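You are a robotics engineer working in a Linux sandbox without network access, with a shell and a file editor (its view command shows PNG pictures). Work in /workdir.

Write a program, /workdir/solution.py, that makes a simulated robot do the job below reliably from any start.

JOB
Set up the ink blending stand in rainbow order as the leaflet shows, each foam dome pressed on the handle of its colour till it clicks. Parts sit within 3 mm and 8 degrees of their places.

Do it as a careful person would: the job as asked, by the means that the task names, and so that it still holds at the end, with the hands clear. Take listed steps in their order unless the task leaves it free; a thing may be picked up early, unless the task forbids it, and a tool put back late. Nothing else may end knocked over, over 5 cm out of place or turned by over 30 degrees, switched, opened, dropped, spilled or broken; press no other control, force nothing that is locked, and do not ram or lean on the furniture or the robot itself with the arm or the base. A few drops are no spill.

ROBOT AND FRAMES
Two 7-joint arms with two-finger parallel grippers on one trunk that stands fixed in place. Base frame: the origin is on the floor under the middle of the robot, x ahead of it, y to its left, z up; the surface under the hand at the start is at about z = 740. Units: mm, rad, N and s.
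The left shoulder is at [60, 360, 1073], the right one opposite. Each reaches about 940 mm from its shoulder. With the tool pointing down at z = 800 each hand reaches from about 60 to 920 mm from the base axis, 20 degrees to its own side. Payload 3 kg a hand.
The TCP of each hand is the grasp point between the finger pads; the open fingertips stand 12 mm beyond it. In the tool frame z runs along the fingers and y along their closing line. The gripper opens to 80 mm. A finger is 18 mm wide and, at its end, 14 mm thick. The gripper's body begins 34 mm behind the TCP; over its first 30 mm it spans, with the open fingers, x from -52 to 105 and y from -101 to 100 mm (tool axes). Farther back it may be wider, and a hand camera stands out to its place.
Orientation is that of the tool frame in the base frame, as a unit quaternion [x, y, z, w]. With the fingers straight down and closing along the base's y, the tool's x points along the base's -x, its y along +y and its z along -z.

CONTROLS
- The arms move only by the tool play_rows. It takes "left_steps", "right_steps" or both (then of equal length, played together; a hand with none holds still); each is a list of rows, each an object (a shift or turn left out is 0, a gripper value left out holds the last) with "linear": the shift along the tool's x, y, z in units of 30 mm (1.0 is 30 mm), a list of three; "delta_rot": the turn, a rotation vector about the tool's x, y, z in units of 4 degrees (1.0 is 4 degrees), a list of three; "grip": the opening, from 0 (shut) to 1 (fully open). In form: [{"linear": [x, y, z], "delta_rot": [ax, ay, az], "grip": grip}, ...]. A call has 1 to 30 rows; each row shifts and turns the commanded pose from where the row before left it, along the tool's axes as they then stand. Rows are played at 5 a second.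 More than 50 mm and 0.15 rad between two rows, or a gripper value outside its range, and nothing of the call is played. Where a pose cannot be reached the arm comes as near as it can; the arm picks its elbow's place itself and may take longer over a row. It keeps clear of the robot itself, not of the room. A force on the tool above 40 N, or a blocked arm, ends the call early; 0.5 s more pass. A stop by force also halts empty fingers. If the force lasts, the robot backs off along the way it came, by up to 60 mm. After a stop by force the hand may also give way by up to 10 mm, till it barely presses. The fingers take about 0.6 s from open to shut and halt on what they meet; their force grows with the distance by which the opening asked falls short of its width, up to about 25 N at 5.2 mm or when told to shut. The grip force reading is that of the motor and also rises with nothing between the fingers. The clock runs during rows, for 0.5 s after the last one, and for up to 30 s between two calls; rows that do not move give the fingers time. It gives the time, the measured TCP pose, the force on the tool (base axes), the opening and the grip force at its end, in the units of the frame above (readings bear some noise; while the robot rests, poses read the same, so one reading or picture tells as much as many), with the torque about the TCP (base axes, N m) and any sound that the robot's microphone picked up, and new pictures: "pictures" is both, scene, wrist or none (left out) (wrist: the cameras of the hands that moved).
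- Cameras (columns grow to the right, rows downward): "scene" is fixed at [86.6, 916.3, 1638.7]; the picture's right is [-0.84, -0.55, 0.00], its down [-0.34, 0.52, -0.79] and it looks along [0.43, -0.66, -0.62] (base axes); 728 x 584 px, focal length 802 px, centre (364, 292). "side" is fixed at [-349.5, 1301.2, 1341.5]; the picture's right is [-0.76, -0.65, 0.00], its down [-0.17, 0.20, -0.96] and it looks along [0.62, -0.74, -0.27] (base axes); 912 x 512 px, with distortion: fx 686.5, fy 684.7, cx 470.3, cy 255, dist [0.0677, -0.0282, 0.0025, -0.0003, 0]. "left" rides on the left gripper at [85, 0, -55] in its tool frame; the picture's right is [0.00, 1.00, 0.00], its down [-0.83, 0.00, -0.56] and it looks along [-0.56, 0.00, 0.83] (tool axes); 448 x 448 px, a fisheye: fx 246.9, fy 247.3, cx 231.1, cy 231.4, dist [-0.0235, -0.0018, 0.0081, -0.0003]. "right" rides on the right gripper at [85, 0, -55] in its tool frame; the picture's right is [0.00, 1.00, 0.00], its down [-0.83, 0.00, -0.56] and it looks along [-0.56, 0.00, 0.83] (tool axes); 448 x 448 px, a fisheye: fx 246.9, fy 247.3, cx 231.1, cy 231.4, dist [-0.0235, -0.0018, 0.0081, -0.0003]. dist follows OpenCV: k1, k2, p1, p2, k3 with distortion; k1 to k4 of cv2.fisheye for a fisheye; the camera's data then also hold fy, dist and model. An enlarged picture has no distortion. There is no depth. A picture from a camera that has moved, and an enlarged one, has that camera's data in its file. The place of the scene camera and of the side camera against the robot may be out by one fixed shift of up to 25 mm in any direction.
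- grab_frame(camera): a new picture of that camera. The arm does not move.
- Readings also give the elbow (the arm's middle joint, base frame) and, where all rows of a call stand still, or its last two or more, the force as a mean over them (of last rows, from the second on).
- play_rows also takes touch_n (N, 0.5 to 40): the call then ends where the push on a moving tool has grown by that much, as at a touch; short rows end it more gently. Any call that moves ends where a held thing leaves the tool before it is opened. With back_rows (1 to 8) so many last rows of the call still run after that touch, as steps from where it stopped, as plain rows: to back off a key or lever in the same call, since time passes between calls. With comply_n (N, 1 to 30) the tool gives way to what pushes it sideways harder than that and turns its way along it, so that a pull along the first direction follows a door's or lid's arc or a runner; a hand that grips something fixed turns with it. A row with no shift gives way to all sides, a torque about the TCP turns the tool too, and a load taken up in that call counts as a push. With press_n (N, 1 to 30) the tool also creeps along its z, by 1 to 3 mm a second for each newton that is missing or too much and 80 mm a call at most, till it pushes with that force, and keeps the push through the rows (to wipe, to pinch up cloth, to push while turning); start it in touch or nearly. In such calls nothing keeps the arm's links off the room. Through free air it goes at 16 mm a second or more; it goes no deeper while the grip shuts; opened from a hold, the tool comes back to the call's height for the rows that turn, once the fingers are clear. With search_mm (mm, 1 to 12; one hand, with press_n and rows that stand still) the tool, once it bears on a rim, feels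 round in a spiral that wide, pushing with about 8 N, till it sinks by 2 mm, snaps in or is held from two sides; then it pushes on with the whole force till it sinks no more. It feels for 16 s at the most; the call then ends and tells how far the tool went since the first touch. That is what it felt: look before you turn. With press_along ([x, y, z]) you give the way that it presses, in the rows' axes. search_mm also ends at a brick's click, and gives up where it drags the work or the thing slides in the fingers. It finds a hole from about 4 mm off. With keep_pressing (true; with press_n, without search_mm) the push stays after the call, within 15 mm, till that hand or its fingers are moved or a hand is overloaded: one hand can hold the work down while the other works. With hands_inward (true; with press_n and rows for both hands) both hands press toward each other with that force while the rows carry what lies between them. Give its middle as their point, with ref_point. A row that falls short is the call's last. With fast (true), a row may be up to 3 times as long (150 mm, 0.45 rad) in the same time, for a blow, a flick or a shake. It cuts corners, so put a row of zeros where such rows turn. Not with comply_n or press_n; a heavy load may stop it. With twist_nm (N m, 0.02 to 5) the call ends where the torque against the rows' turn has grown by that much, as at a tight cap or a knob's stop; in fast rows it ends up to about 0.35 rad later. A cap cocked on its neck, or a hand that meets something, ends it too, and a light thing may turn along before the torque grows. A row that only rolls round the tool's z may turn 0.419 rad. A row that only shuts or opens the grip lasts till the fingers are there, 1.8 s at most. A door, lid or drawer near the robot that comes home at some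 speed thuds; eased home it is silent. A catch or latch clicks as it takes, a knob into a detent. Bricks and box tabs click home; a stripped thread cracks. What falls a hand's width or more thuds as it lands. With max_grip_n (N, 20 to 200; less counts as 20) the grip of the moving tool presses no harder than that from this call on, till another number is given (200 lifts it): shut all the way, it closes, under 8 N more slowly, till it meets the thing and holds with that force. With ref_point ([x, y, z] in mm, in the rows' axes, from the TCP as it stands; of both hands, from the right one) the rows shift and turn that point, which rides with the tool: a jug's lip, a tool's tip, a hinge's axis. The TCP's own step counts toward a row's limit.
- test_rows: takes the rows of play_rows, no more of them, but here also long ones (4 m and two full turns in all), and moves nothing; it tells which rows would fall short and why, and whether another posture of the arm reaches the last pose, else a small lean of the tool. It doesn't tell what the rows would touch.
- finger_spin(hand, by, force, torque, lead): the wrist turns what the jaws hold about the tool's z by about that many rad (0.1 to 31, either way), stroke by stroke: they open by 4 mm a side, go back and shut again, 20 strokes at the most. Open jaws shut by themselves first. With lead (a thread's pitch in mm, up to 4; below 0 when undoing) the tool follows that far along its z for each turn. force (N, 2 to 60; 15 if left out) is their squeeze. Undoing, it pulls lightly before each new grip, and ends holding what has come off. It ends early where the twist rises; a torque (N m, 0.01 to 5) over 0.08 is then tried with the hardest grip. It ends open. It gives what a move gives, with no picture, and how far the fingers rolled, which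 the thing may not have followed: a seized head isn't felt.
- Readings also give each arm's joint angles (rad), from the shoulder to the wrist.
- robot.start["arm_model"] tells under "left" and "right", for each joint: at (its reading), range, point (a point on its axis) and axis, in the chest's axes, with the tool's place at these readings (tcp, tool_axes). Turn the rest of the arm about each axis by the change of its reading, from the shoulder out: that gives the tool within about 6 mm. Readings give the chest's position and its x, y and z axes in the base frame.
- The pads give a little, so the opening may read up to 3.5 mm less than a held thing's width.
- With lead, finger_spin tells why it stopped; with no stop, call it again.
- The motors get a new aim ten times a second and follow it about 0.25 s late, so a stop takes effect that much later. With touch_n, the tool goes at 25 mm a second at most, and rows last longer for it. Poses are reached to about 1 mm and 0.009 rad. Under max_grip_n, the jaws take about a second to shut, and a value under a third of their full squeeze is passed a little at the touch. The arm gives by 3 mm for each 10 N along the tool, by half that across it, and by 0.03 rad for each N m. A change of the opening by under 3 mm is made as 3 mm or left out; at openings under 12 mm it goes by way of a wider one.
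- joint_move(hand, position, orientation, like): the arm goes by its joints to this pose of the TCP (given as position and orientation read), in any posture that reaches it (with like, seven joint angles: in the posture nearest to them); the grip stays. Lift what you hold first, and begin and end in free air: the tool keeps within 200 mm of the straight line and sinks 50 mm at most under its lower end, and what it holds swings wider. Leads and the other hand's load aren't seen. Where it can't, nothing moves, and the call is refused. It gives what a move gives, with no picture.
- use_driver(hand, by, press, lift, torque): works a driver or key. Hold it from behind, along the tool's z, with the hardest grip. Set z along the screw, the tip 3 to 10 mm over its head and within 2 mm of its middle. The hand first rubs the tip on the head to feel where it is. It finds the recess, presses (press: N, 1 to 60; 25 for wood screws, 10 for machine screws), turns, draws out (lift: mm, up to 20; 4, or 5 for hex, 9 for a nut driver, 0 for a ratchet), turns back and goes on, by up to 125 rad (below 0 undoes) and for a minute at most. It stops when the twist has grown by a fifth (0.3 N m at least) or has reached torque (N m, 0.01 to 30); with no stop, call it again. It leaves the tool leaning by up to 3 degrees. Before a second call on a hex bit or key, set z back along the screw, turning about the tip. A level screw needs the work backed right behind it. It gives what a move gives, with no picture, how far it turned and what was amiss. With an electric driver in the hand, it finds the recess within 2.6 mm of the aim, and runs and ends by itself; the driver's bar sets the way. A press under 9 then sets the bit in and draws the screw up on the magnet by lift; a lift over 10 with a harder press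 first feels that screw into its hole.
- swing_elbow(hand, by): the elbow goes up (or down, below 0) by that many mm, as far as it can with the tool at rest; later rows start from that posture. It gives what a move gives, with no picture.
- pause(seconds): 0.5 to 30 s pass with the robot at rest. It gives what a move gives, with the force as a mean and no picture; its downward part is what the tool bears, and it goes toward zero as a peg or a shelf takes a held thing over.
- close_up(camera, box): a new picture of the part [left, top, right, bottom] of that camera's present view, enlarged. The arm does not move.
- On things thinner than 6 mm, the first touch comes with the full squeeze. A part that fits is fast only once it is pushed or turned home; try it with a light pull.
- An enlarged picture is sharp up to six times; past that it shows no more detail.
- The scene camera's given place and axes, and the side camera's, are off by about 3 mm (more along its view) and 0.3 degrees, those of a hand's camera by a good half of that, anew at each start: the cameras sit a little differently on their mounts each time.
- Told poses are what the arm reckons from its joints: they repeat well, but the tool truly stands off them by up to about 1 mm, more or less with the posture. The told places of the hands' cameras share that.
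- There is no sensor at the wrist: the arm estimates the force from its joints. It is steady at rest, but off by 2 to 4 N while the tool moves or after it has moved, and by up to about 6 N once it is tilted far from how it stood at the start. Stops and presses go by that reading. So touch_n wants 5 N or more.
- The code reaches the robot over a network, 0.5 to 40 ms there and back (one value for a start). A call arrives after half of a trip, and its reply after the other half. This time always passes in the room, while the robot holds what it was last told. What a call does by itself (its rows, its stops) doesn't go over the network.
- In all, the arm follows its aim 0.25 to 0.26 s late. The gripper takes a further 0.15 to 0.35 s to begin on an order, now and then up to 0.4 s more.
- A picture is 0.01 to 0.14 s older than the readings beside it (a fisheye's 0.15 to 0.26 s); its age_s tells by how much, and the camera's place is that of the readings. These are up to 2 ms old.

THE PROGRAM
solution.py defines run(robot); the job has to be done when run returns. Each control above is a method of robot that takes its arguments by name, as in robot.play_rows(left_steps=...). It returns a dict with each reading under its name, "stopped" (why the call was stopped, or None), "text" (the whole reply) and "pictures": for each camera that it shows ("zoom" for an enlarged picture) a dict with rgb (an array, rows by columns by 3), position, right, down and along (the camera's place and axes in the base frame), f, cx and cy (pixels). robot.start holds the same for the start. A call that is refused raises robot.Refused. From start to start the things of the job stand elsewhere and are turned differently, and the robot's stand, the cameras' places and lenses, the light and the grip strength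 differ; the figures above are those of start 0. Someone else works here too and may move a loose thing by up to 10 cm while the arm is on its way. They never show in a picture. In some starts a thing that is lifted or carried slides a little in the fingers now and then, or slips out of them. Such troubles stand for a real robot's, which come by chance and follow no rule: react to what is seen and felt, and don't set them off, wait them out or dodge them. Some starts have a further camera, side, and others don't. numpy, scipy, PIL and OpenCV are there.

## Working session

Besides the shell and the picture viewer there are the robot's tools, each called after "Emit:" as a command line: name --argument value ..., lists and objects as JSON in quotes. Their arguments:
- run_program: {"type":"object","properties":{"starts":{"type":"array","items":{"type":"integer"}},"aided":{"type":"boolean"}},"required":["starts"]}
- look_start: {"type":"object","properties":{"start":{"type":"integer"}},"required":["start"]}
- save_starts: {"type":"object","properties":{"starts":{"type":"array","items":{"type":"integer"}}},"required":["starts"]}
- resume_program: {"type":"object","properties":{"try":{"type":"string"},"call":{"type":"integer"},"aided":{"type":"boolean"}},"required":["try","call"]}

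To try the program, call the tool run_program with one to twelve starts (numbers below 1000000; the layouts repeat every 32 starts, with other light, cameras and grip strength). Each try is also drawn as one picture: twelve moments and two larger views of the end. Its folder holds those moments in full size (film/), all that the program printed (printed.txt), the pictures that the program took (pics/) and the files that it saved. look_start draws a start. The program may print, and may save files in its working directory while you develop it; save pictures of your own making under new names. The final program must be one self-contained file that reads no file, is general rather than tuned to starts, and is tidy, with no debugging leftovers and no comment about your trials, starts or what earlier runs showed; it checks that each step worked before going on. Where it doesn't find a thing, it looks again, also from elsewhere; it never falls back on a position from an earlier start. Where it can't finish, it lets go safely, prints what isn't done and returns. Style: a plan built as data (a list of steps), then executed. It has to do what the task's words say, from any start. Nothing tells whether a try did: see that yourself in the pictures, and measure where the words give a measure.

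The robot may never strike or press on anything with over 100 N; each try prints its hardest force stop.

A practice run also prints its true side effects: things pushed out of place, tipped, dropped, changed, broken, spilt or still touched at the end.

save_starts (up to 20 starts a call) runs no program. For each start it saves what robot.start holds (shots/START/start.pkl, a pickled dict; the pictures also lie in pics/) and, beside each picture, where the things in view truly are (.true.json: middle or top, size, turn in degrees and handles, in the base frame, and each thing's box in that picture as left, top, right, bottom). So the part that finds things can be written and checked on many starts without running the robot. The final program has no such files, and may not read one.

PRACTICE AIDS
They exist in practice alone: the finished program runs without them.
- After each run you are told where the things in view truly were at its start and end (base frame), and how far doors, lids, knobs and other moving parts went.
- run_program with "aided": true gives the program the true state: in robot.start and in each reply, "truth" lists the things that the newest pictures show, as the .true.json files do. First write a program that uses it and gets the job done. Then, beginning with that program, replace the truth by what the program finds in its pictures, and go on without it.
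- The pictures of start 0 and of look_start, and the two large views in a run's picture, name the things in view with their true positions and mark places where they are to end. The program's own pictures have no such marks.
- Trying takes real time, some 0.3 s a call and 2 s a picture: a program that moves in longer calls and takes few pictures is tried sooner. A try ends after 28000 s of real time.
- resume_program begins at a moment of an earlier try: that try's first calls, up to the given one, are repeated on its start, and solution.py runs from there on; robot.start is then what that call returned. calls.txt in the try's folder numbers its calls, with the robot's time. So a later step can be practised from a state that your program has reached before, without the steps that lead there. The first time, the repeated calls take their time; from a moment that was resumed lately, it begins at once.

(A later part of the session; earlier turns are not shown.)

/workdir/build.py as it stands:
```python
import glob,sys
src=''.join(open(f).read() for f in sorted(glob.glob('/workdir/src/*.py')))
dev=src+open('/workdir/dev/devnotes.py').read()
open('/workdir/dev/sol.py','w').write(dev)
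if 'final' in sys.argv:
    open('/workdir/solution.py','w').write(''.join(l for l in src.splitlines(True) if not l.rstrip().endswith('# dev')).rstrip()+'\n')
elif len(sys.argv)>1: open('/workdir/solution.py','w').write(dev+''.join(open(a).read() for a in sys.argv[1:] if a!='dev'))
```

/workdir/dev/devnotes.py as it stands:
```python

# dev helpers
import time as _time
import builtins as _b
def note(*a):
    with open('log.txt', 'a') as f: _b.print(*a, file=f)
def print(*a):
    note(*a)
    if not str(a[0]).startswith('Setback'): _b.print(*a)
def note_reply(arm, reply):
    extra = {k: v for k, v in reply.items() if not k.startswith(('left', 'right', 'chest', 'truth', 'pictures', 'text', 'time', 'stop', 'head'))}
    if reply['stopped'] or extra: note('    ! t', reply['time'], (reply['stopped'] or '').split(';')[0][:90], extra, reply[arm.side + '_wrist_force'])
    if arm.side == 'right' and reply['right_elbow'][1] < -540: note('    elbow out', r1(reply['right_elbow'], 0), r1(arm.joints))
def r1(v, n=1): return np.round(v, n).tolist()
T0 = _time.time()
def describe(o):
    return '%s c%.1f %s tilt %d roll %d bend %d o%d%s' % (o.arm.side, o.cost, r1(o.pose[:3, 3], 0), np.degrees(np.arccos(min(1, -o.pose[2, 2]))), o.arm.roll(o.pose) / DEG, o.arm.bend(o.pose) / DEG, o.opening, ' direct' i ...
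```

Emit:
run_program --starts '[0]' --aided true

```text
start 0: the program ran to its end; ended at 49 s after 28 calls; force stops 0; side effects: none; picture: runs/032_start0/film.png
truly, at the start (base frame, mm): blending stand middle [571.0, -97.0, 754.0], turned 179.0 degrees; blending ink middle [870.0, -477.0, 752.0], turned -58.0 degrees; blending handle middle [625.0, 225.0, 783.0], turned -137.0 degrees; blending ink middle [615.0, -428.0, 761.0], turned -30.0 degrees; blending handle middle [777.0, 415.0, 774.0], turned 91.0 degrees; blending ink middle [536.0, -543.0, 752.0], turned -32.0 degrees; blending handle middle [677.0, 288.0, 783.0], turned -90.0 degrees; blending ink middle [696.0, -473.0, 761.0], turned 165.0 degrees; blending handle middle [669.0, 54.0, 774.0], turned -89.0 degrees; blending ink middle [541.0, -213.0, 752.0], turned -135.0 degrees; blending handle middle [677.0, 220.0, 783.0], turned -90.0 degrees; blending ink middle [714.0, -342.0, 761.0], turned 18.0 degrees; blending handle middle [664.0, 360.0, 774.0], turned -112.0 degrees; foam dome middle [525.0, -364.0, 751.0], turned 83.0 degrees; foam dome middle [863.0, 249.0, 751.0], turned 28.0 degrees; foam dome middle [600.0, -332.0, 760.0], turned -90.0 degrees
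truly, at the end (base frame, mm): blending stand middle [571.0, -97.0, 754.0], turned 179.0 degrees; blending ink middle [870.0, -477.0, 752.0], turned -58.0 degrees; blending handle middle [625.0, 225.0, 783.0], turned -137.0 degrees; blending ink middle [615.0, -428.0, 761.0], turned -30.0 degrees; blending handle middle [777.0, 415.0, 774.0], turned 91.0 degrees; blending ink middle [536.0, -543.0, 752.0], turned -32.0 degrees; blending handle middle [677.0, 288.0, 783.0], turned -90.0 degrees; blending ink middle [696.0, -473.0, 761.0], turned 165.0 degrees; blending handle middle [669.0, 54.0, 774.0], turned -89.0 degrees; blending ink middle [541.0, -213.0, 752.0], turned -135.0 degrees; blending handle middle [677.0, 220.0, 783.0], turned -90.0 degrees; blending ink middle [714.0, -342.0, 761.0], turned 18.0 degrees; blending handle middle [664.0, 360.0, 774.0], turned -112.0 degrees; foam dome middle [525.0, -364.0, 751.0], turned 83.0 degrees; foam dome middle [863.0, 249.0, 751.0], turned 28.0 degrees; foam dome middle [600.0, -332.0, 760.0], turned -90.0 degrees
```

```bash
cd /workdir && python3 build.py final && md5sum solution.py && ls runs/032_start0 && python3 -c "
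from PIL import Image
import numpy as np
ims=[np.array(Image.open(f'runs/032_start0/leaf_{k}.png').convert('RGB').resize((620,620),Image.LANCZOS)) for k in range(6)]
Image.fromarray(np.vstack([np.hstack(ims[0::2]),np.hstack(ims[1::2])])).save('dev/leaf.png')
"
```

```text
fdced4d4569753b1345608104d1605bf  solution.py
calls.txt
film
film.png
leaf_0.png
leaf_1.png
leaf_2.png
leaf_3.png
leaf_4.png
leaf_5.png
leaf_all.png
pics
printed.txt
solution.py
```

View /workdir/dev/leaf.png

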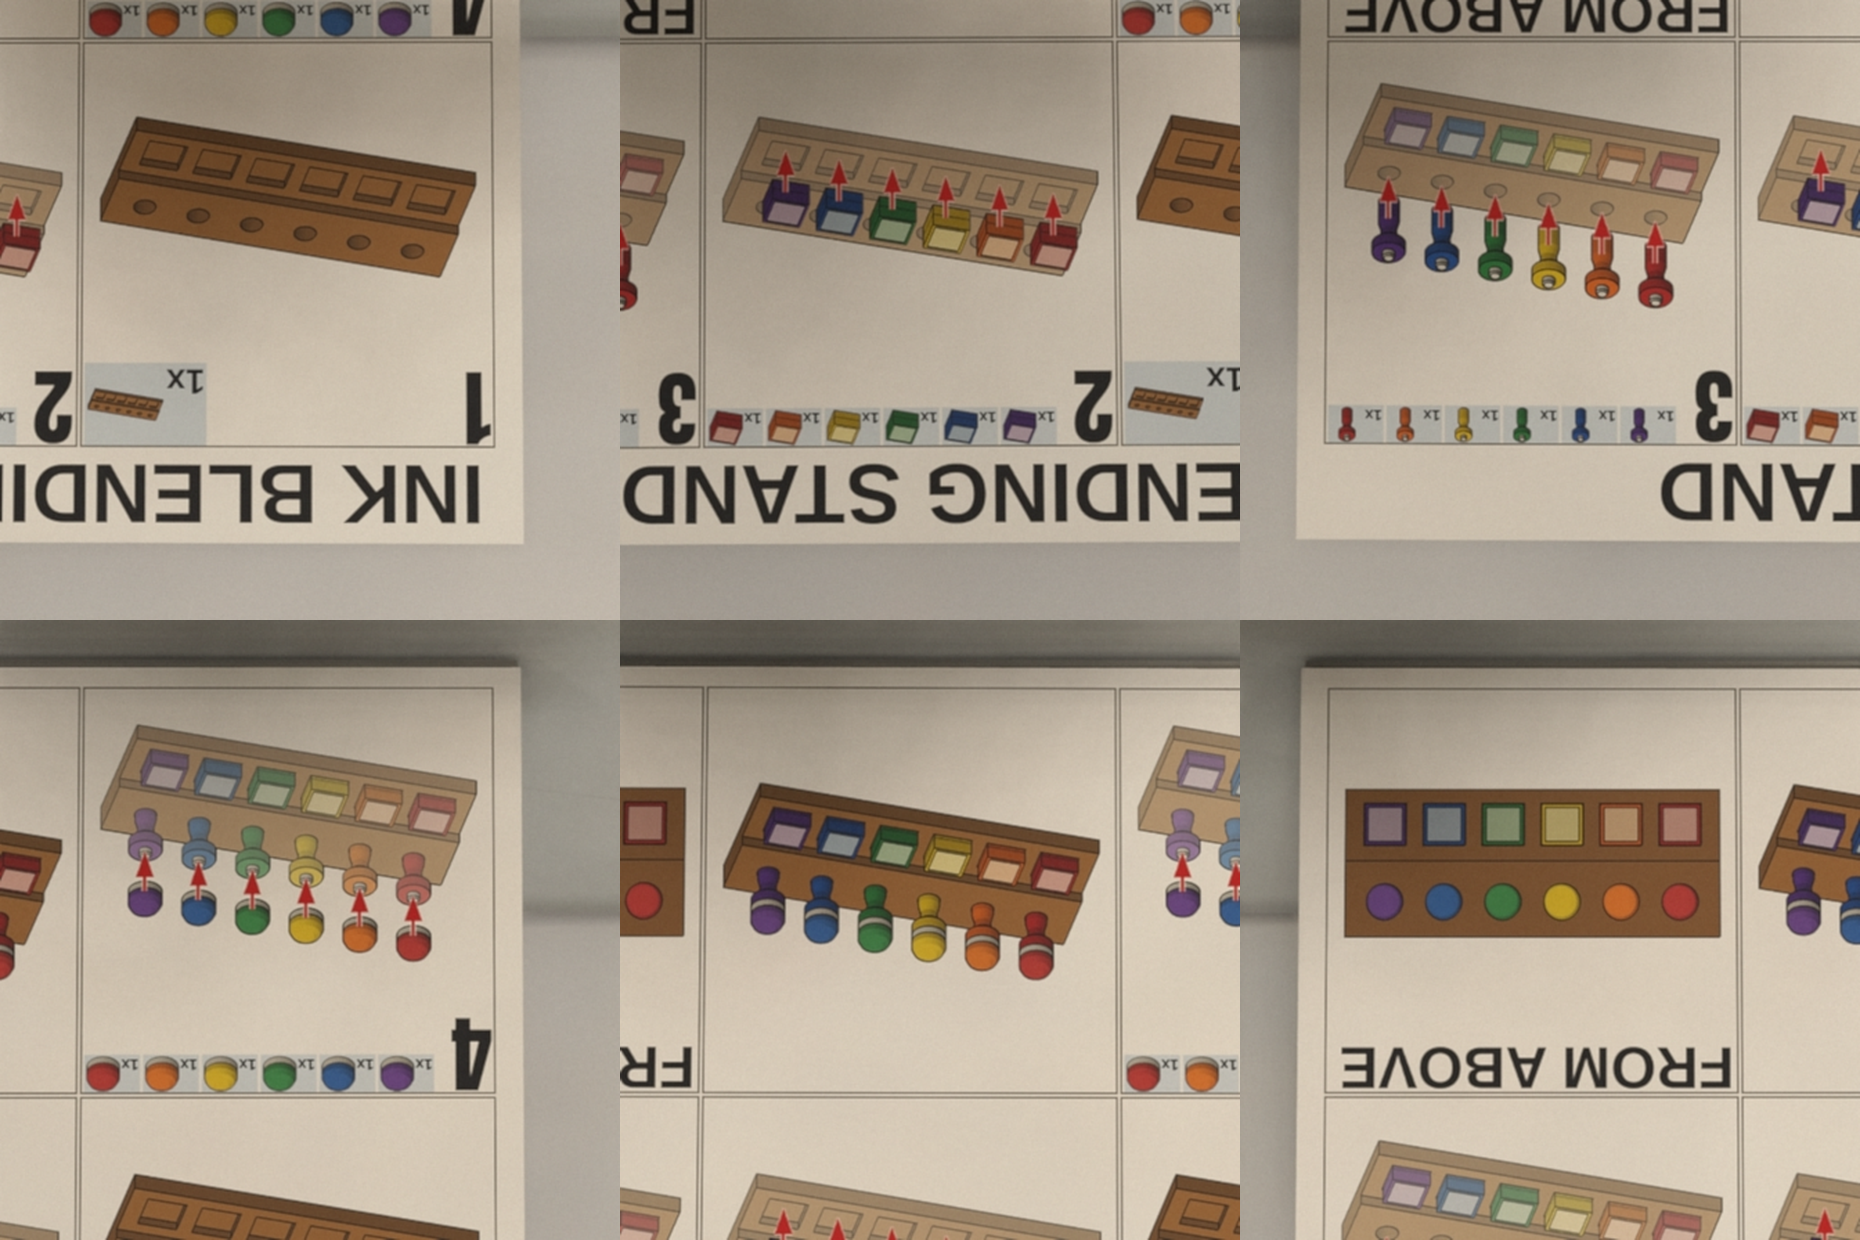

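Emit:
run_program --starts '[2058,2059,2060,2061,2062,2063,2067,2068,2069,2079]'

```text
start 2058: the program ran to its end; ended at 920 s after 701 calls; force stops 0; side effects: none; picture: runs/033_start2058/film.png
truly, at the start (base frame, mm): blending stand middle [625.0, -190.0, 754.0], turned -90.0 degrees; blending ink middle [603.0, -632.0, 757.0], turned 78.0 degrees; blending handle middle [620.0, 112.0, 783.0], turned 158.0 degrees; blending ink middle [673.0, -572.0, 761.0], turned -90.0 degrees; blending handle middle [892.0, 100.0, 774.0], turned 88.0 degrees; blending ink middle [735.0, -317.0, 752.0], turned -88.0 degrees; blending handle middle [638.0, 198.0, 783.0], turned -4.0 degrees; blending ink middle [673.0, -428.0, 761.0], turned -97.0 degrees; blending handle middle [778.0, -62.0, 774.0], turned 49.0 degrees; blending handle middle [677.0, 120.0, 783.0], turned -90.0 degrees; blending ink middle [618.0, -521.0, 761.0], turned 25.0 degrees; blending handle middle [720.0, 9.0, 783.0], turned -77.0 degrees; foam dome middle [520.0, -388.0, 751.0], turned -48.0 degrees; foam dome middle [690.0, 275.0, 751.0], turned -153.0 degrees; foam dome middle [505.0, -565.0, 751.0], turned 47.0 degrees; foam dome middle [590.0, 20.0, 760.0], turned 179.0 degrees
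truly, at the end (base frame, mm): blending stand middle [625.0, -190.0, 754.0], turned -90.0 degrees; blending ink middle [591.0, -59.0, 762.0], turned 180.0 degrees; blending handle middle [659.0, -60.0, 782.0], turned 149.0 degrees; blending ink middle [591.0, -112.0, 762.0], turned -90.0 degrees; blending handle middle [659.0, -112.0, 782.0], turned 119.0 degrees; blending ink middle [591.0, -164.0, 762.0], turned -1.0 degrees; blending handle middle [659.0, -164.0, 782.0], turned -21.0 degrees; blending ink middle [591.0, -216.0, 762.0], turned -90.0 degrees; blending handle middle [659.0, -216.0, 782.0], turned 56.0 degrees; blending ink middle [592.0, -267.0, 762.0], turned -90.0 degrees; blending handle middle [659.0, -267.0, 782.0], turned -111.0 degrees; blending ink middle [591.0, -320.0, 762.0], turned 90.0 degrees; blending handle middle [659.0, -320.0, 782.0], turned -106.0 degrees; foam dome middle [659.0, -60.0, 822.0], turned -11.0 degrees; foam dome middle [659.0, -112.0, 822.0], turned -153.0 degrees; foam dome middle [659.0, -164.0, 822.0], turned 94.0 degrees
All parts are in their places.

start 2059: the program ran to its end; ended at 1215 s after 840 calls; force stops 0; side effects: bl dome blue on the floor; picture: runs/033_start2059/film.png
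truly, at the start (base frame, mm): blending stand middle [625.0, -190.0, 754.0], turned -90.0 degrees; blending ink middle [907.0, -515.0, 752.0], turned -126.0 degrees; blending handle middle [628.0, 114.0, 783.0], turned 8.0 degrees; blending ink middle [673.0, -572.0, 761.0], turned -90.0 degrees; blending handle middle [740.0, 292.0, 774.0], turned 105.0 degrees; blending ink middle [714.0, -700.0, 752.0], turned -113.0 degrees; blending handle middle [704.0, 202.0, 783.0], turned 76.0 degrees; blending ink middle [673.0, -428.0, 761.0], turned -97.0 degrees; blending handle middle [767.0, 39.0, 783.0], turned 48.0 degrees; blending ink middle [730.0, -290.0, 752.0], turned 173.0 degrees; blending handle middle [623.0, 181.0, 783.0], turned -113.0 degrees; blending ink middle [704.0, -497.0, 761.0], turned -43.0 degrees; blending handle middle [915.0, 132.0, 774.0], turned -86.0 degrees; foam dome middle [600.0, -568.0, 760.0], turned -90.0 degrees; foam dome middle [739.0, -41.0, 751.0], turned -9.0 degrees; foam dome middle [569.0, -395.0, 760.0], turned 7.0 degrees
truly, at the end (base frame, mm): blending stand middle [625.0, -190.0, 754.0], turned -90.0 degrees; blending ink middle [591.0, -61.0, 762.0], turned -90.0 degrees; blending handle middle [660.0, -60.0, 782.0], turned -8.0 degrees; blending ink middle [591.0, -113.0, 762.0], turned 90.0 degrees; blending handle middle [659.0, -112.0, 782.0], turned 74.0 degrees; blending ink middle [591.0, -165.0, 762.0], turned -90.0 degrees; blending handle middle [660.0, -164.0, 782.0], turned 50.0 degrees; blending ink middle [590.0, -216.0, 762.0], turned -90.0 degrees; blending handle middle [660.0, -216.0, 782.0], turned 57.0 degrees; blending ink middle [591.0, -268.0, 762.0], turned -90.0 degrees; blending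 handle middle [659.0, -267.0, 782.0], turned -126.0 degrees; blending ink middle [590.0, -320.0, 762.0], turned 0.0 degrees; blending handle middle [659.0, -320.0, 782.0], turned 61.0 degrees; foam dome middle [660.0, -60.0, 822.0], turned -44.0 degrees; foam dome middle [659.0, -112.0, 822.0], turned -25.0 degrees; foam dome middle [660.0, -164.0, 822.0], turned 38.0 degrees
Setback: the right arm did not get there: stopped in row 17 (right hand): the held thing left the tool; the commanded pose is now the measured one
Setback: the red ink has left the fingers
Setback: the left arm did not get there: stopped in row 13 (left hand): the held thing left the tool; the commanded pose is now the measured one
Setback: the purple handle has left the fingers
Setback: the right arm did not get there: stopped in row 6 (right hand): the held thing left the tool; the commanded pose is now the measured one
Setback: the purple handle has left the fingers
Setback: the left arm did not get there: stopped in row 19 (left hand): the held thing left the tool; the commanded pose is now the measured one
Setback: the blue dome has left the fingers
Setback: the blue dome is not to be seen
Setback: the blue dome is not to be seen
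Not done: blue dome

start 2060: the program ran to its end; ended at 959 s after 727 calls; force stops 0; side effects: none; picture: runs/033_start2060/film.png
truly, at the start (base frame, mm): blending stand middle [577.0, -211.0, 754.0], turned -6.0 degrees; blending ink middle [480.0, -502.0, 752.0], turned 80.0 degrees; blending handle middle [627.0, 262.0, 783.0], turned -100.0 degrees; blending ink middle [708.0, -521.0, 761.0], turned 165.0 degrees; blending handle middle [837.0, 178.0, 774.0], turned -90.0 degrees; blending ink middle [824.0, -405.0, 752.0], turned 48.0 degrees; blending handle middle [705.0, 247.0, 783.0], turned 48.0 degrees; blending ink middle [659.0, -362.0, 761.0], turned -113.0 degrees; blending handle middle [771.0, 319.0, 754.0], turned 36.0 degrees; blending ink middle [666.0, -670.0, 752.0], turned 13.0 degrees; blending handle middle [627.0, 87.0, 783.0], turned -169.0 degrees; blending ink middle [673.0, -450.0, 761.0], turned -92.0 degrees; blending handle middle [725.0, -30.0, 774.0], turned 14.0 degrees; foam dome middle [592.0, -371.0, 760.0], turned 152.0 degrees; foam dome middle [781.0, 54.0, 757.0], turned -53.0 degrees; foam dome middle [525.0, -418.0, 751.0], turned -79.0 degrees
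truly, at the end (base frame, mm): blending stand middle [577.0, -211.0, 754.0], turned -6.0 degrees; blending ink middle [445.0, -231.0, 762.0], turned 174.0 degrees; blending handle middle [451.0, -163.0, 782.0], turned 175.0 degrees; blending ink middle [496.0, -237.0, 762.0], turned -95.0 degrees; blending handle middle [503.0, -169.0, 782.0], turned -101.0 degrees; blending ink middle [548.0, -242.0, 762.0], turned 174.0 degrees; blending handle middle [555.0, -174.0, 782.0], turned 13.0 degrees; blending ink middle [599.0, -248.0, 762.0], turned -96.0 degrees; blending handle middle [606.0, -180.0, 782.0], turned -117.0 degrees; blending ink middle [651.0, -253.0, 762.0], turned 84.0 degrees; blending handle middle [658.0, -185.0, 782.0], turned 172.0 degrees; blending ink middle [703.0, -259.0, 762.0], turned -96.0 degrees; blending handle middle [710.0, -191.0, 782.0], turned -3.0 degrees; foam dome middle [451.0, -163.0, 822.0], turned -173.0 degrees; foam dome middle [503.0, -169.0, 822.0], turned -71.0 degrees; foam dome middle [555.0, -174.0, 822.0], turned -73.0 degrees
Setback: the left arm did not get there: stopped in row 13 (left hand): the held thing left the tool; the commanded pose is now the measured one
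Setback: the red handle has left the fingers
Setback: the left arm did not get there: stopped in row 6 (left hand): the held thing left the tool; the commanded pose is now the measured one
Setback: the green handle has left the fingers
Setback: the left arm did not get there: stopped in row 16 (left hand): the held thing left the tool; the commanded pose is now the measured one
Setback: the blue dome has left the fingers
All parts are in their places.

start 2061: the program ran to its end; ended at 1017 s after 743 calls; force stops 0; side effects: none; picture: runs/033_start2061/film.png
truly, at the start (base frame, mm): blending stand middle [605.0, -200.0, 754.0], turned -88.0 degrees; blending ink middle [721.0, -298.0, 752.0], turned -157.0 degrees; blending handle middle [677.0, 52.0, 783.0], turned -90.0 degrees; blending ink middle [700.0, -569.0, 761.0], turned -130.0 degrees; blending handle middle [747.0, -31.0, 754.0], turned -153.0 degrees; blending ink middle [890.0, -540.0, 752.0], turned -20.0 degrees; blending handle middle [613.0, 212.0, 783.0], turned 91.0 degrees; blending ink middle [696.0, -444.0, 761.0], turned -101.0 degrees; blending handle middle [696.0, -70.0, 754.0], turned -34.0 degrees; blending ink middle [558.0, -632.0, 756.0], turned -4.0 degrees; blending handle middle [677.0, 120.0, 783.0], turned -90.0 degrees; blending ink middle [673.0, -500.0, 761.0], turned -92.0 degrees; blending handle middle [873.0, 96.0, 774.0], turned -159.0 degrees; foam dome middle [547.0, -489.0, 758.0], turned -12.0 degrees; foam dome middle [837.0, 201.0, 751.0], turned -156.0 degrees; foam dome middle [557.0, -431.0, 760.0], turned -107.0 degrees
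truly, at the end (base frame, mm): blending stand middle [605.0, -200.0, 754.0], turned -88.0 degrees; blending ink middle [567.0, -71.0, 762.0], turned -179.0 degrees; blending handle middle [636.0, -69.0, 782.0], turned -100.0 degrees; blending ink middle [568.0, -124.0, 762.0], turned -178.0 degrees; blending handle middle [637.0, -122.0, 782.0], turned 177.0 degrees; blending ink middle [570.0, -175.0, 762.0], turned 2.0 degrees; blending handle middle [638.0, -173.0, 782.0], turned 68.0 degrees; blending ink middle [571.0, -227.0, 762.0], turned -88.0 degrees; blending handle middle [640.0, -226.0, 782.0], turned -25.0 degrees; blending ink middle [573.0, -280.0, 762.0], turned 2.0 degrees; blending handle middle [642.0, -278.0, 782.0], turned -115.0 degrees; blending ink middle [575.0, -331.0, 762.0], turned -88.0 degrees; blending handle middle [643.0, -329.0, 782.0], turned -174.0 degrees; foam dome middle [636.0, -69.0, 822.0], turned 34.0 degrees; foam dome middle [637.0, -122.0, 822.0], turned 175.0 degrees; foam dome middle [638.0, -173.0, 822.0], turned -76.0 degrees
Setback: the right arm did not get there: stopped in row 3 (right hand): the held thing left the tool; the commanded pose is now the measured one
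Setback: the red ink has left the fingers
All parts are in their places.

start 2062: the program ran to its end; ended at 987 s after 723 calls; force stops 0; side effects: none; picture: runs/033_start2062/film.png
truly, at the start (base frame, mm): blending stand middle [581.0, -98.0, 754.0], turned -89.0 degrees; blending ink middle [735.0, -324.0, 761.0], turned -140.0 degrees; blending handle middle [676.0, 143.0, 783.0], turned -89.0 degrees; blending ink middle [673.0, -473.0, 761.0], turned -90.0 degrees; blending handle middle [558.0, 360.0, 754.0], turned -40.0 degrees; blending ink middle [603.0, -534.0, 756.0], turned -8.0 degrees; blending handle middle [607.0, 273.0, 783.0], turned -71.0 degrees; blending ink middle [674.0, -329.0, 761.0], turned -97.0 degrees; blending handle middle [741.0, 63.0, 754.0], turned 162.0 degrees; blending ink middle [882.0, -410.0, 752.0], turned -52.0 degrees; blending handle middle [703.0, 275.0, 783.0], turned -57.0 degrees; blending ink middle [614.0, -413.0, 761.0], turned -137.0 degrees; blending handle middle [858.0, 352.0, 774.0], turned -126.0 degrees; foam dome middle [546.0, -451.0, 757.0], turned 124.0 degrees; foam dome middle [561.0, 106.0, 760.0], turned 11.0 degrees; foam dome middle [529.0, -367.0, 751.0], turned -91.0 degrees
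truly, at the end (base frame, mm): blending stand middle [581.0, -98.0, 754.0], turned -89.0 degrees; blending ink middle [545.0, 32.0, 762.0], turned -179.0 degrees; blending handle middle [613.0, 32.0, 782.0], turned -100.0 degrees; blending ink middle [545.0, -21.0, 762.0], turned 91.0 degrees; blending handle middle [614.0, -20.0, 782.0], turned 87.0 degrees; blending ink middle [546.0, -72.0, 762.0], turned 1.0 degrees; blending handle middle [614.0, -72.0, 782.0], turned -103.0 degrees; blending ink middle [546.0, -124.0, 762.0], turned -90.0 degrees; blending handle middle [615.0, -124.0, 782.0], turned 55.0 degrees; blending ink middle [548.0, -176.0, 762.0], turned 0.0 degrees; blending handle middle [616.0, -175.0, 782.0], turned -95.0 degrees; blending ink middle [547.0, -228.0, 762.0], turned -89.0 degrees; blending handle middle [616.0, -228.0, 782.0], turned -167.0 degrees; foam dome middle [613.0, 32.0, 822.0], turned 171.0 degrees; foam dome middle [614.0, -20.0, 822.0], turned 10.0 degrees; foam dome middle [614.0, -71.0, 822.0], turned -43.0 degrees
Setback: the green handle cannot be made out well
All parts are in their places.

start 2063: the program ran to its end; ended at 836 s after 633 calls; force stops 0; side effects: none; picture: runs/033_start2063/film.png
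truly, at the start (base frame, mm): blending stand middle [613.0, -128.0, 754.0], turned 135.0 degrees; blending ink middle [600.0, -330.0, 758.0], turned -127.0 degrees; blending handle middle [677.0, 102.0, 783.0], turned -90.0 degrees; blending ink middle [656.0, -537.0, 761.0], turned -98.0 degrees; blending handle middle [872.0, 216.0, 774.0], turned 58.0 degrees; blending ink middle [516.0, -573.0, 757.0], turned 171.0 degrees; blending handle middle [677.0, 238.0, 783.0], turned -90.0 degrees; blending ink middle [675.0, -395.0, 761.0], turned -105.0 degrees; blending handle middle [827.0, 350.0, 774.0], turned -161.0 degrees; blending ink middle [770.0, -568.0, 757.0], turned 27.0 degrees; blending handle middle [677.0, 170.0, 783.0], turned -90.0 degrees; blending ink middle [666.0, -466.0, 761.0], turned -100.0 degrees; blending handle middle [687.0, 338.0, 774.0], turned -43.0 degrees; foam dome middle [541.0, -411.0, 756.0], turned 71.0 degrees; foam dome middle [600.0, 170.0, 760.0], turned -90.0 degrees; foam dome middle [602.0, -389.0, 760.0], turned -98.0 degrees
truly, at the end (base frame, mm): blending stand middle [613.0, -128.0, 754.0], turned 135.0 degrees; blending ink middle [729.0, -196.0, 762.0], turned -135.0 degrees; blending handle middle [681.0, -244.0, 782.0], turned -120.0 degrees; blending ink middle [693.0, -159.0, 762.0], turned -135.0 degrees; blending handle middle [644.0, -207.0, 782.0], turned 29.0 degrees; blending ink middle [655.0, -122.0, 762.0], turned 135.0 degrees; blending handle middle [607.0, -171.0, 782.0], turned -126.0 degrees; blending ink middle [618.0, -85.0, 762.0], turned -45.0 degrees; blending handle middle [570.0, -134.0, 782.0], turned 153.0 degrees; blending ink middle [581.0, -49.0, 762.0], turned 135.0 degrees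; blending handle middle [534.0, -97.0, 782.0], turned -115.0 degrees; blending ink middle [545.0, -12.0, 762.0], turned -45.0 degrees; blending handle middle [497.0, -60.0, 782.0], turned -88.0 degrees; foam dome middle [681.0, -244.0, 822.0], turned 88.0 degrees; foam dome middle [644.0, -207.0, 822.0], turned -122.0 degrees; foam dome middle [607.0, -171.0, 822.0], turned -82.0 degrees
All parts are in their places.

start 2067: the program ran to its end; ended at 781 s after 627 calls; force stops 0; side effects: none; picture: runs/033_start2067/film.png
truly, at the start (base frame, mm): blending stand middle [641.0, -99.0, 754.0], turned -87.0 degrees; blending ink middle [831.0, -491.0, 752.0], turned -68.0 degrees; blending handle middle [710.0, 134.0, 783.0], turned -102.0 degrees; blending ink middle [662.0, -480.0, 761.0], turned -30.0 degrees; blending handle middle [931.0, 171.0, 774.0], turned -69.0 degrees; blending ink middle [795.0, -593.0, 752.0], turned 53.0 degrees; blending handle middle [677.0, 288.0, 783.0], turned -90.0 degrees; blending ink middle [673.0, -328.0, 761.0], turned -97.0 degrees; blending handle middle [517.0, 61.0, 774.0], turned 17.0 degrees; blending ink middle [766.0, -231.0, 752.0], turned -86.0 degrees; blending handle middle [610.0, 194.0, 783.0], turned -131.0 degrees; blending ink middle [673.0, -400.0, 761.0], turned -92.0 degrees; blending handle middle [629.0, 122.0, 783.0], turned 20.0 degrees; foam dome middle [601.0, -383.0, 760.0], turned -22.0 degrees; foam dome middle [759.0, 60.0, 751.0], turned 5.0 degrees; foam dome middle [569.0, -306.0, 760.0], turned -138.0 degrees
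truly, at the end (base frame, mm): blending stand middle [641.0, -99.0, 754.0], turned -87.0 degrees; blending ink middle [602.0, 30.0, 762.0], turned 3.0 degrees; blending handle middle [670.0, 33.0, 782.0], turned -111.0 degrees; blending ink middle [603.0, -22.0, 762.0], turned 3.0 degrees; blending handle middle [672.0, -19.0, 782.0], turned -140.0 degrees; blending ink middle [606.0, -74.0, 762.0], turned 92.0 degrees; blending handle middle [674.0, -71.0, 782.0], turned -122.0 degrees; blending ink middle [609.0, -126.0, 762.0], turned -86.0 degrees; blending handle middle [677.0, -123.0, 782.0], turned 7.0 degrees; blending ink middle [611.0, -178.0, 762.0], turned 3.0 degrees; blending handle middle [679.0, -176.0, 782.0], turned -149.0 degrees; blending ink middle [613.0, -230.0, 762.0], turned -87.0 degrees; blending handle middle [682.0, -227.0, 782.0], turned -1.0 degrees; foam dome middle [670.0, 33.0, 822.0], turned 13.0 degrees; foam dome middle [672.0, -19.0, 822.0], turned -26.0 degrees; foam dome middle [674.0, -71.0, 822.0], turned -105.0 degrees
All parts are in their places.

start 2068: the program ran to its end; ended at 780 s after 604 calls; force stops 0; side effects: none; picture: runs/033_start2068/film.png
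truly, at the start (base frame, mm): blending stand middle [620.0, -202.0, 754.0], turned -154.0 degrees; blending ink middle [887.0, -529.0, 752.0], turned -5.0 degrees; blending handle middle [677.0, 52.0, 783.0], turned -90.0 degrees; blending ink middle [673.0, -572.0, 761.0], turned -90.0 degrees; blending handle middle [908.0, 123.0, 774.0], turned 91.0 degrees; blending ink middle [816.0, -492.0, 752.0], turned -118.0 degrees; blending handle middle [631.0, 189.0, 783.0], turned -178.0 degrees; blending ink middle [717.0, -478.0, 761.0], turned -69.0 degrees; blending handle middle [820.0, 88.0, 774.0], turned 74.0 degrees; blending ink middle [841.0, -600.0, 752.0], turned -41.0 degrees; blending handle middle [713.0, 126.0, 783.0], turned -158.0 degrees; blending ink middle [626.0, -497.0, 761.0], turned -161.0 degrees; blending handle middle [626.0, -23.0, 774.0], turned -99.0 degrees; foam dome middle [558.0, -571.0, 760.0], turned -122.0 degrees; foam dome middle [647.0, 316.0, 751.0], turned -122.0 degrees; foam dome middle [596.0, -410.0, 760.0], turned -79.0 degrees
truly, at the end (base frame, mm): blending stand middle [620.0, -202.0, 754.0], turned -154.0 degrees; blending ink middle [722.0, -115.0, 762.0], turned -64.0 degrees; blending handle middle [752.0, -177.0, 782.0], turned -109.0 degrees; blending ink middle [676.0, -137.0, 762.0], turned 25.0 degrees; blending handle middle [705.0, -199.0, 782.0], turned 66.0 degrees; blending ink middle [629.0, -160.0, 762.0], turned -154.0 degrees; blending handle middle [658.0, -221.0, 782.0], turned 155.0 degrees; blending ink middle [582.0, -182.0, 762.0], turned -64.0 degrees; blending handle middle [611.0, -244.0, 782.0], turned 101.0 degrees; blending ink middle [535.0, -205.0, 762.0], turned -154.0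 degrees; blending handle middle [564.0, -266.0, 782.0], turned -178.0 degrees; blending ink middle [489.0, -227.0, 762.0], turned -154.0 degrees; blending handle middle [518.0, -289.0, 782.0], turned -120.0 degrees; foam dome middle [752.0, -177.0, 822.0], turned -78.0 degrees; foam dome middle [705.0, -199.0, 822.0], turned 3.0 degrees; foam dome middle [658.0, -221.0, 822.0], turned -97.0 degrees
All parts are in their places.

start 2069: the program ran to its end; ended at 938 s after 697 calls; force stops 0; side effects: none; picture: runs/033_start2069/film.png
truly, at the start (base frame, mm): blending stand middle [588.0, -189.0, 754.0], turned -5.0 degrees; blending ink middle [629.0, -607.0, 761.0], turned -64.0 degrees; blending handle middle [677.0, 52.0, 783.0], turned -90.0 degrees; blending ink middle [703.0, -592.0, 761.0], turned 74.0 degrees; blending handle middle [825.0, 302.0, 774.0], turned 127.0 degrees; blending ink middle [700.0, -320.0, 752.0], turned -154.0 degrees; blending handle middle [625.0, 79.0, 783.0], turned 60.0 degrees; blending ink middle [710.0, -411.0, 761.0], turned 171.0 degrees; blending handle middle [861.0, 68.0, 774.0], turned -114.0 degrees; blending ink middle [923.0, -515.0, 752.0], turned 165.0 degrees; blending handle middle [677.0, 120.0, 783.0], turned -90.0 degrees; blending ink middle [653.0, -477.0, 761.0], turned 35.0 degrees; blending handle middle [591.0, 270.0, 754.0], turned -2.0 degrees; foam dome middle [594.0, -428.0, 760.0], turned 95.0 degrees; foam dome middle [600.0, 163.0, 760.0], turned -134.0 degrees; foam dome middle [532.0, -448.0, 751.0], turned -15.0 degrees
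truly, at the end (base frame, mm): blending stand middle [588.0, -188.0, 754.0], turned -4.0 degrees; blending ink middle [456.0, -212.0, 762.0], turned -5.0 degrees; blending handle middle [461.0, -144.0, 782.0], turned -95.0 degrees; blending ink middle [508.0, -216.0, 762.0], turned 175.0 degrees; blending handle middle [513.0, -149.0, 782.0], turned 98.0 degrees; blending ink middle [559.0, -220.0, 762.0], turned -95.0 degrees; blending handle middle [565.0, -152.0, 782.0], turned 40.0 degrees; blending ink middle [611.0, -224.0, 762.0], turned 175.0 degrees; blending handle middle [617.0, -156.0, 782.0], turned -116.0 degrees; blending ink middle [663.0, -229.0, 762.0], turned 176.0 degrees; blending handle middle [669.0, -161.0, 782.0], turned -113.0 degrees; blending ink middle [715.0, -232.0, 762.0], turned 85.0 degrees; blending handle middle [720.0, -164.0, 782.0], turned 150.0 degrees; foam dome middle [461.0, -144.0, 822.0], turned 135.0 degrees; foam dome middle [513.0, -149.0, 822.0], turned -126.0 degrees; foam dome middle [565.0, -152.0, 822.0], turned 13.0 degrees
All parts are in their places.

start 2079: the program ran to its end; ended at 1004 s after 722 calls; force stops 0; side effects: none; picture: runs/033_start2079/film.png
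truly, at the start (base frame, mm): blending stand middle [572.0, -293.0, 754.0], turned 177.0 degrees; blending ink middle [719.0, -424.0, 752.0], turned 135.0 degrees; blending handle middle [682.0, -65.0, 783.0], turned -91.0 degrees; blending ink middle [673.0, -672.0, 761.0], turned -90.0 degrees; blending handle middle [883.0, 33.0, 754.0], turned 116.0 degrees; blending ink middle [726.0, -814.0, 752.0], turned -42.0 degrees; blending handle middle [684.0, 71.0, 783.0], turned -91.0 degrees; blending ink middle [717.0, -546.0, 761.0], turned -13.0 degrees; blending handle middle [760.0, -110.0, 783.0], turned -79.0 degrees; blending ink middle [784.0, -526.0, 759.0], turned 138.0 degrees; blending handle middle [653.0, -19.0, 783.0], turned -93.0 degrees; blending ink middle [693.0, -619.0, 761.0], turned -178.0 degrees; blending handle middle [817.0, -34.0, 754.0], turned -124.0 degrees; foam dome middle [600.0, -668.0, 760.0], turned -90.0 degrees; foam dome middle [824.0, 196.0, 751.0], turned 19.0 degrees; foam dome middle [526.0, -553.0, 751.0], turned -116.0 degrees
truly, at the end (base frame, mm): blending stand middle [572.0, -293.0, 754.0], turned 177.0 degrees; blending ink middle [703.0, -266.0, 762.0], turned 177.0 degrees; blending handle middle [700.0, -334.0, 782.0], turned -112.0 degrees; blending ink middle [651.0, -263.0, 762.0], turned 178.0 degrees; blending handle middle [648.0, -331.0, 782.0], turned 131.0 degrees; blending ink middle [599.0, -260.0, 762.0], turned -3.0 degrees; blending handle middle [596.0, -329.0, 782.0], turned -125.0 degrees; blending ink middle [548.0, -259.0, 762.0], turned -3.0 degrees; blending handle middle [544.0, -326.0, 782.0], turned -93.0 degrees; blending ink middle [495.0, -255.0, 762.0], turned -93.0 degrees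; blending handle middle [492.0, -324.0, 782.0], turned -123.0 degrees; blending ink middle [443.0, -253.0, 762.0], turned -93.0 degrees; blending handle middle [440.0, -321.0, 782.0], turned -92.0 degrees; foam dome middle [700.0, -334.0, 822.0], turned -65.0 degrees; foam dome middle [648.0, -331.0, 822.0], turned -49.0 degrees; foam dome middle [596.0, -329.0, 822.0], turned -88.0 degrees
All parts are in their places.
```

```bash
cd /workdir && cat dev/ends.py && python3 dev/ends.py 033; ls runs/033_start2059; ls runs/033_start2059/pics | wc -l; grep -n "left the tool" runs/033_start2059/calls.txt | cut -c1-300; head -5 runs/033_start2059/calls.txt | cut -c1-300
```

```text
import sys,glob,cv2,numpy as np
sys.path.insert(0,'/workdir/dev')
rows=[]
ds=sorted(glob.glob('/workdir/runs/%s_start*'%sys.argv[1]),key=lambda d:int(d.split('start')[1]))
if len(sys.argv)>2: ds=ds[int(sys.argv[2]):int(sys.argv[3])]
for d in ds:
    z=sorted(glob.glob(d+'/pics/*_zoom.png'),key=lambda f:int(f.split('/')[-1].split('_')[0]))[-6:]
    ims=[cv2.resize(cv2.imread(f),(200,200),interpolation=cv2.INTER_AREA) for f in z]
    e=cv2.imread(sorted(glob.glob(d+'/film/11_*'))[0])
    e=cv2.resize(e[60:340,150:500],(250,200),interpolation=cv2.INTER_CUBIC)
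    r=np.hstack([e]+ims)
    cv2.putText(r,d.split('/')[-1],(4,14),0,.5,(0,0,255),1)
    rows.append(r)
cv2.imwrite('/workdir/pics/ends.png',np.vstack(rows))
calls.txt
film
film.png
pics
printed.txt
solution.py
554
1 1.8 s play_rows
2 3.4 s play_rows
3 5.1 s play_rows
4 7.5 s play_rows
5 9.1 s play_rows
```

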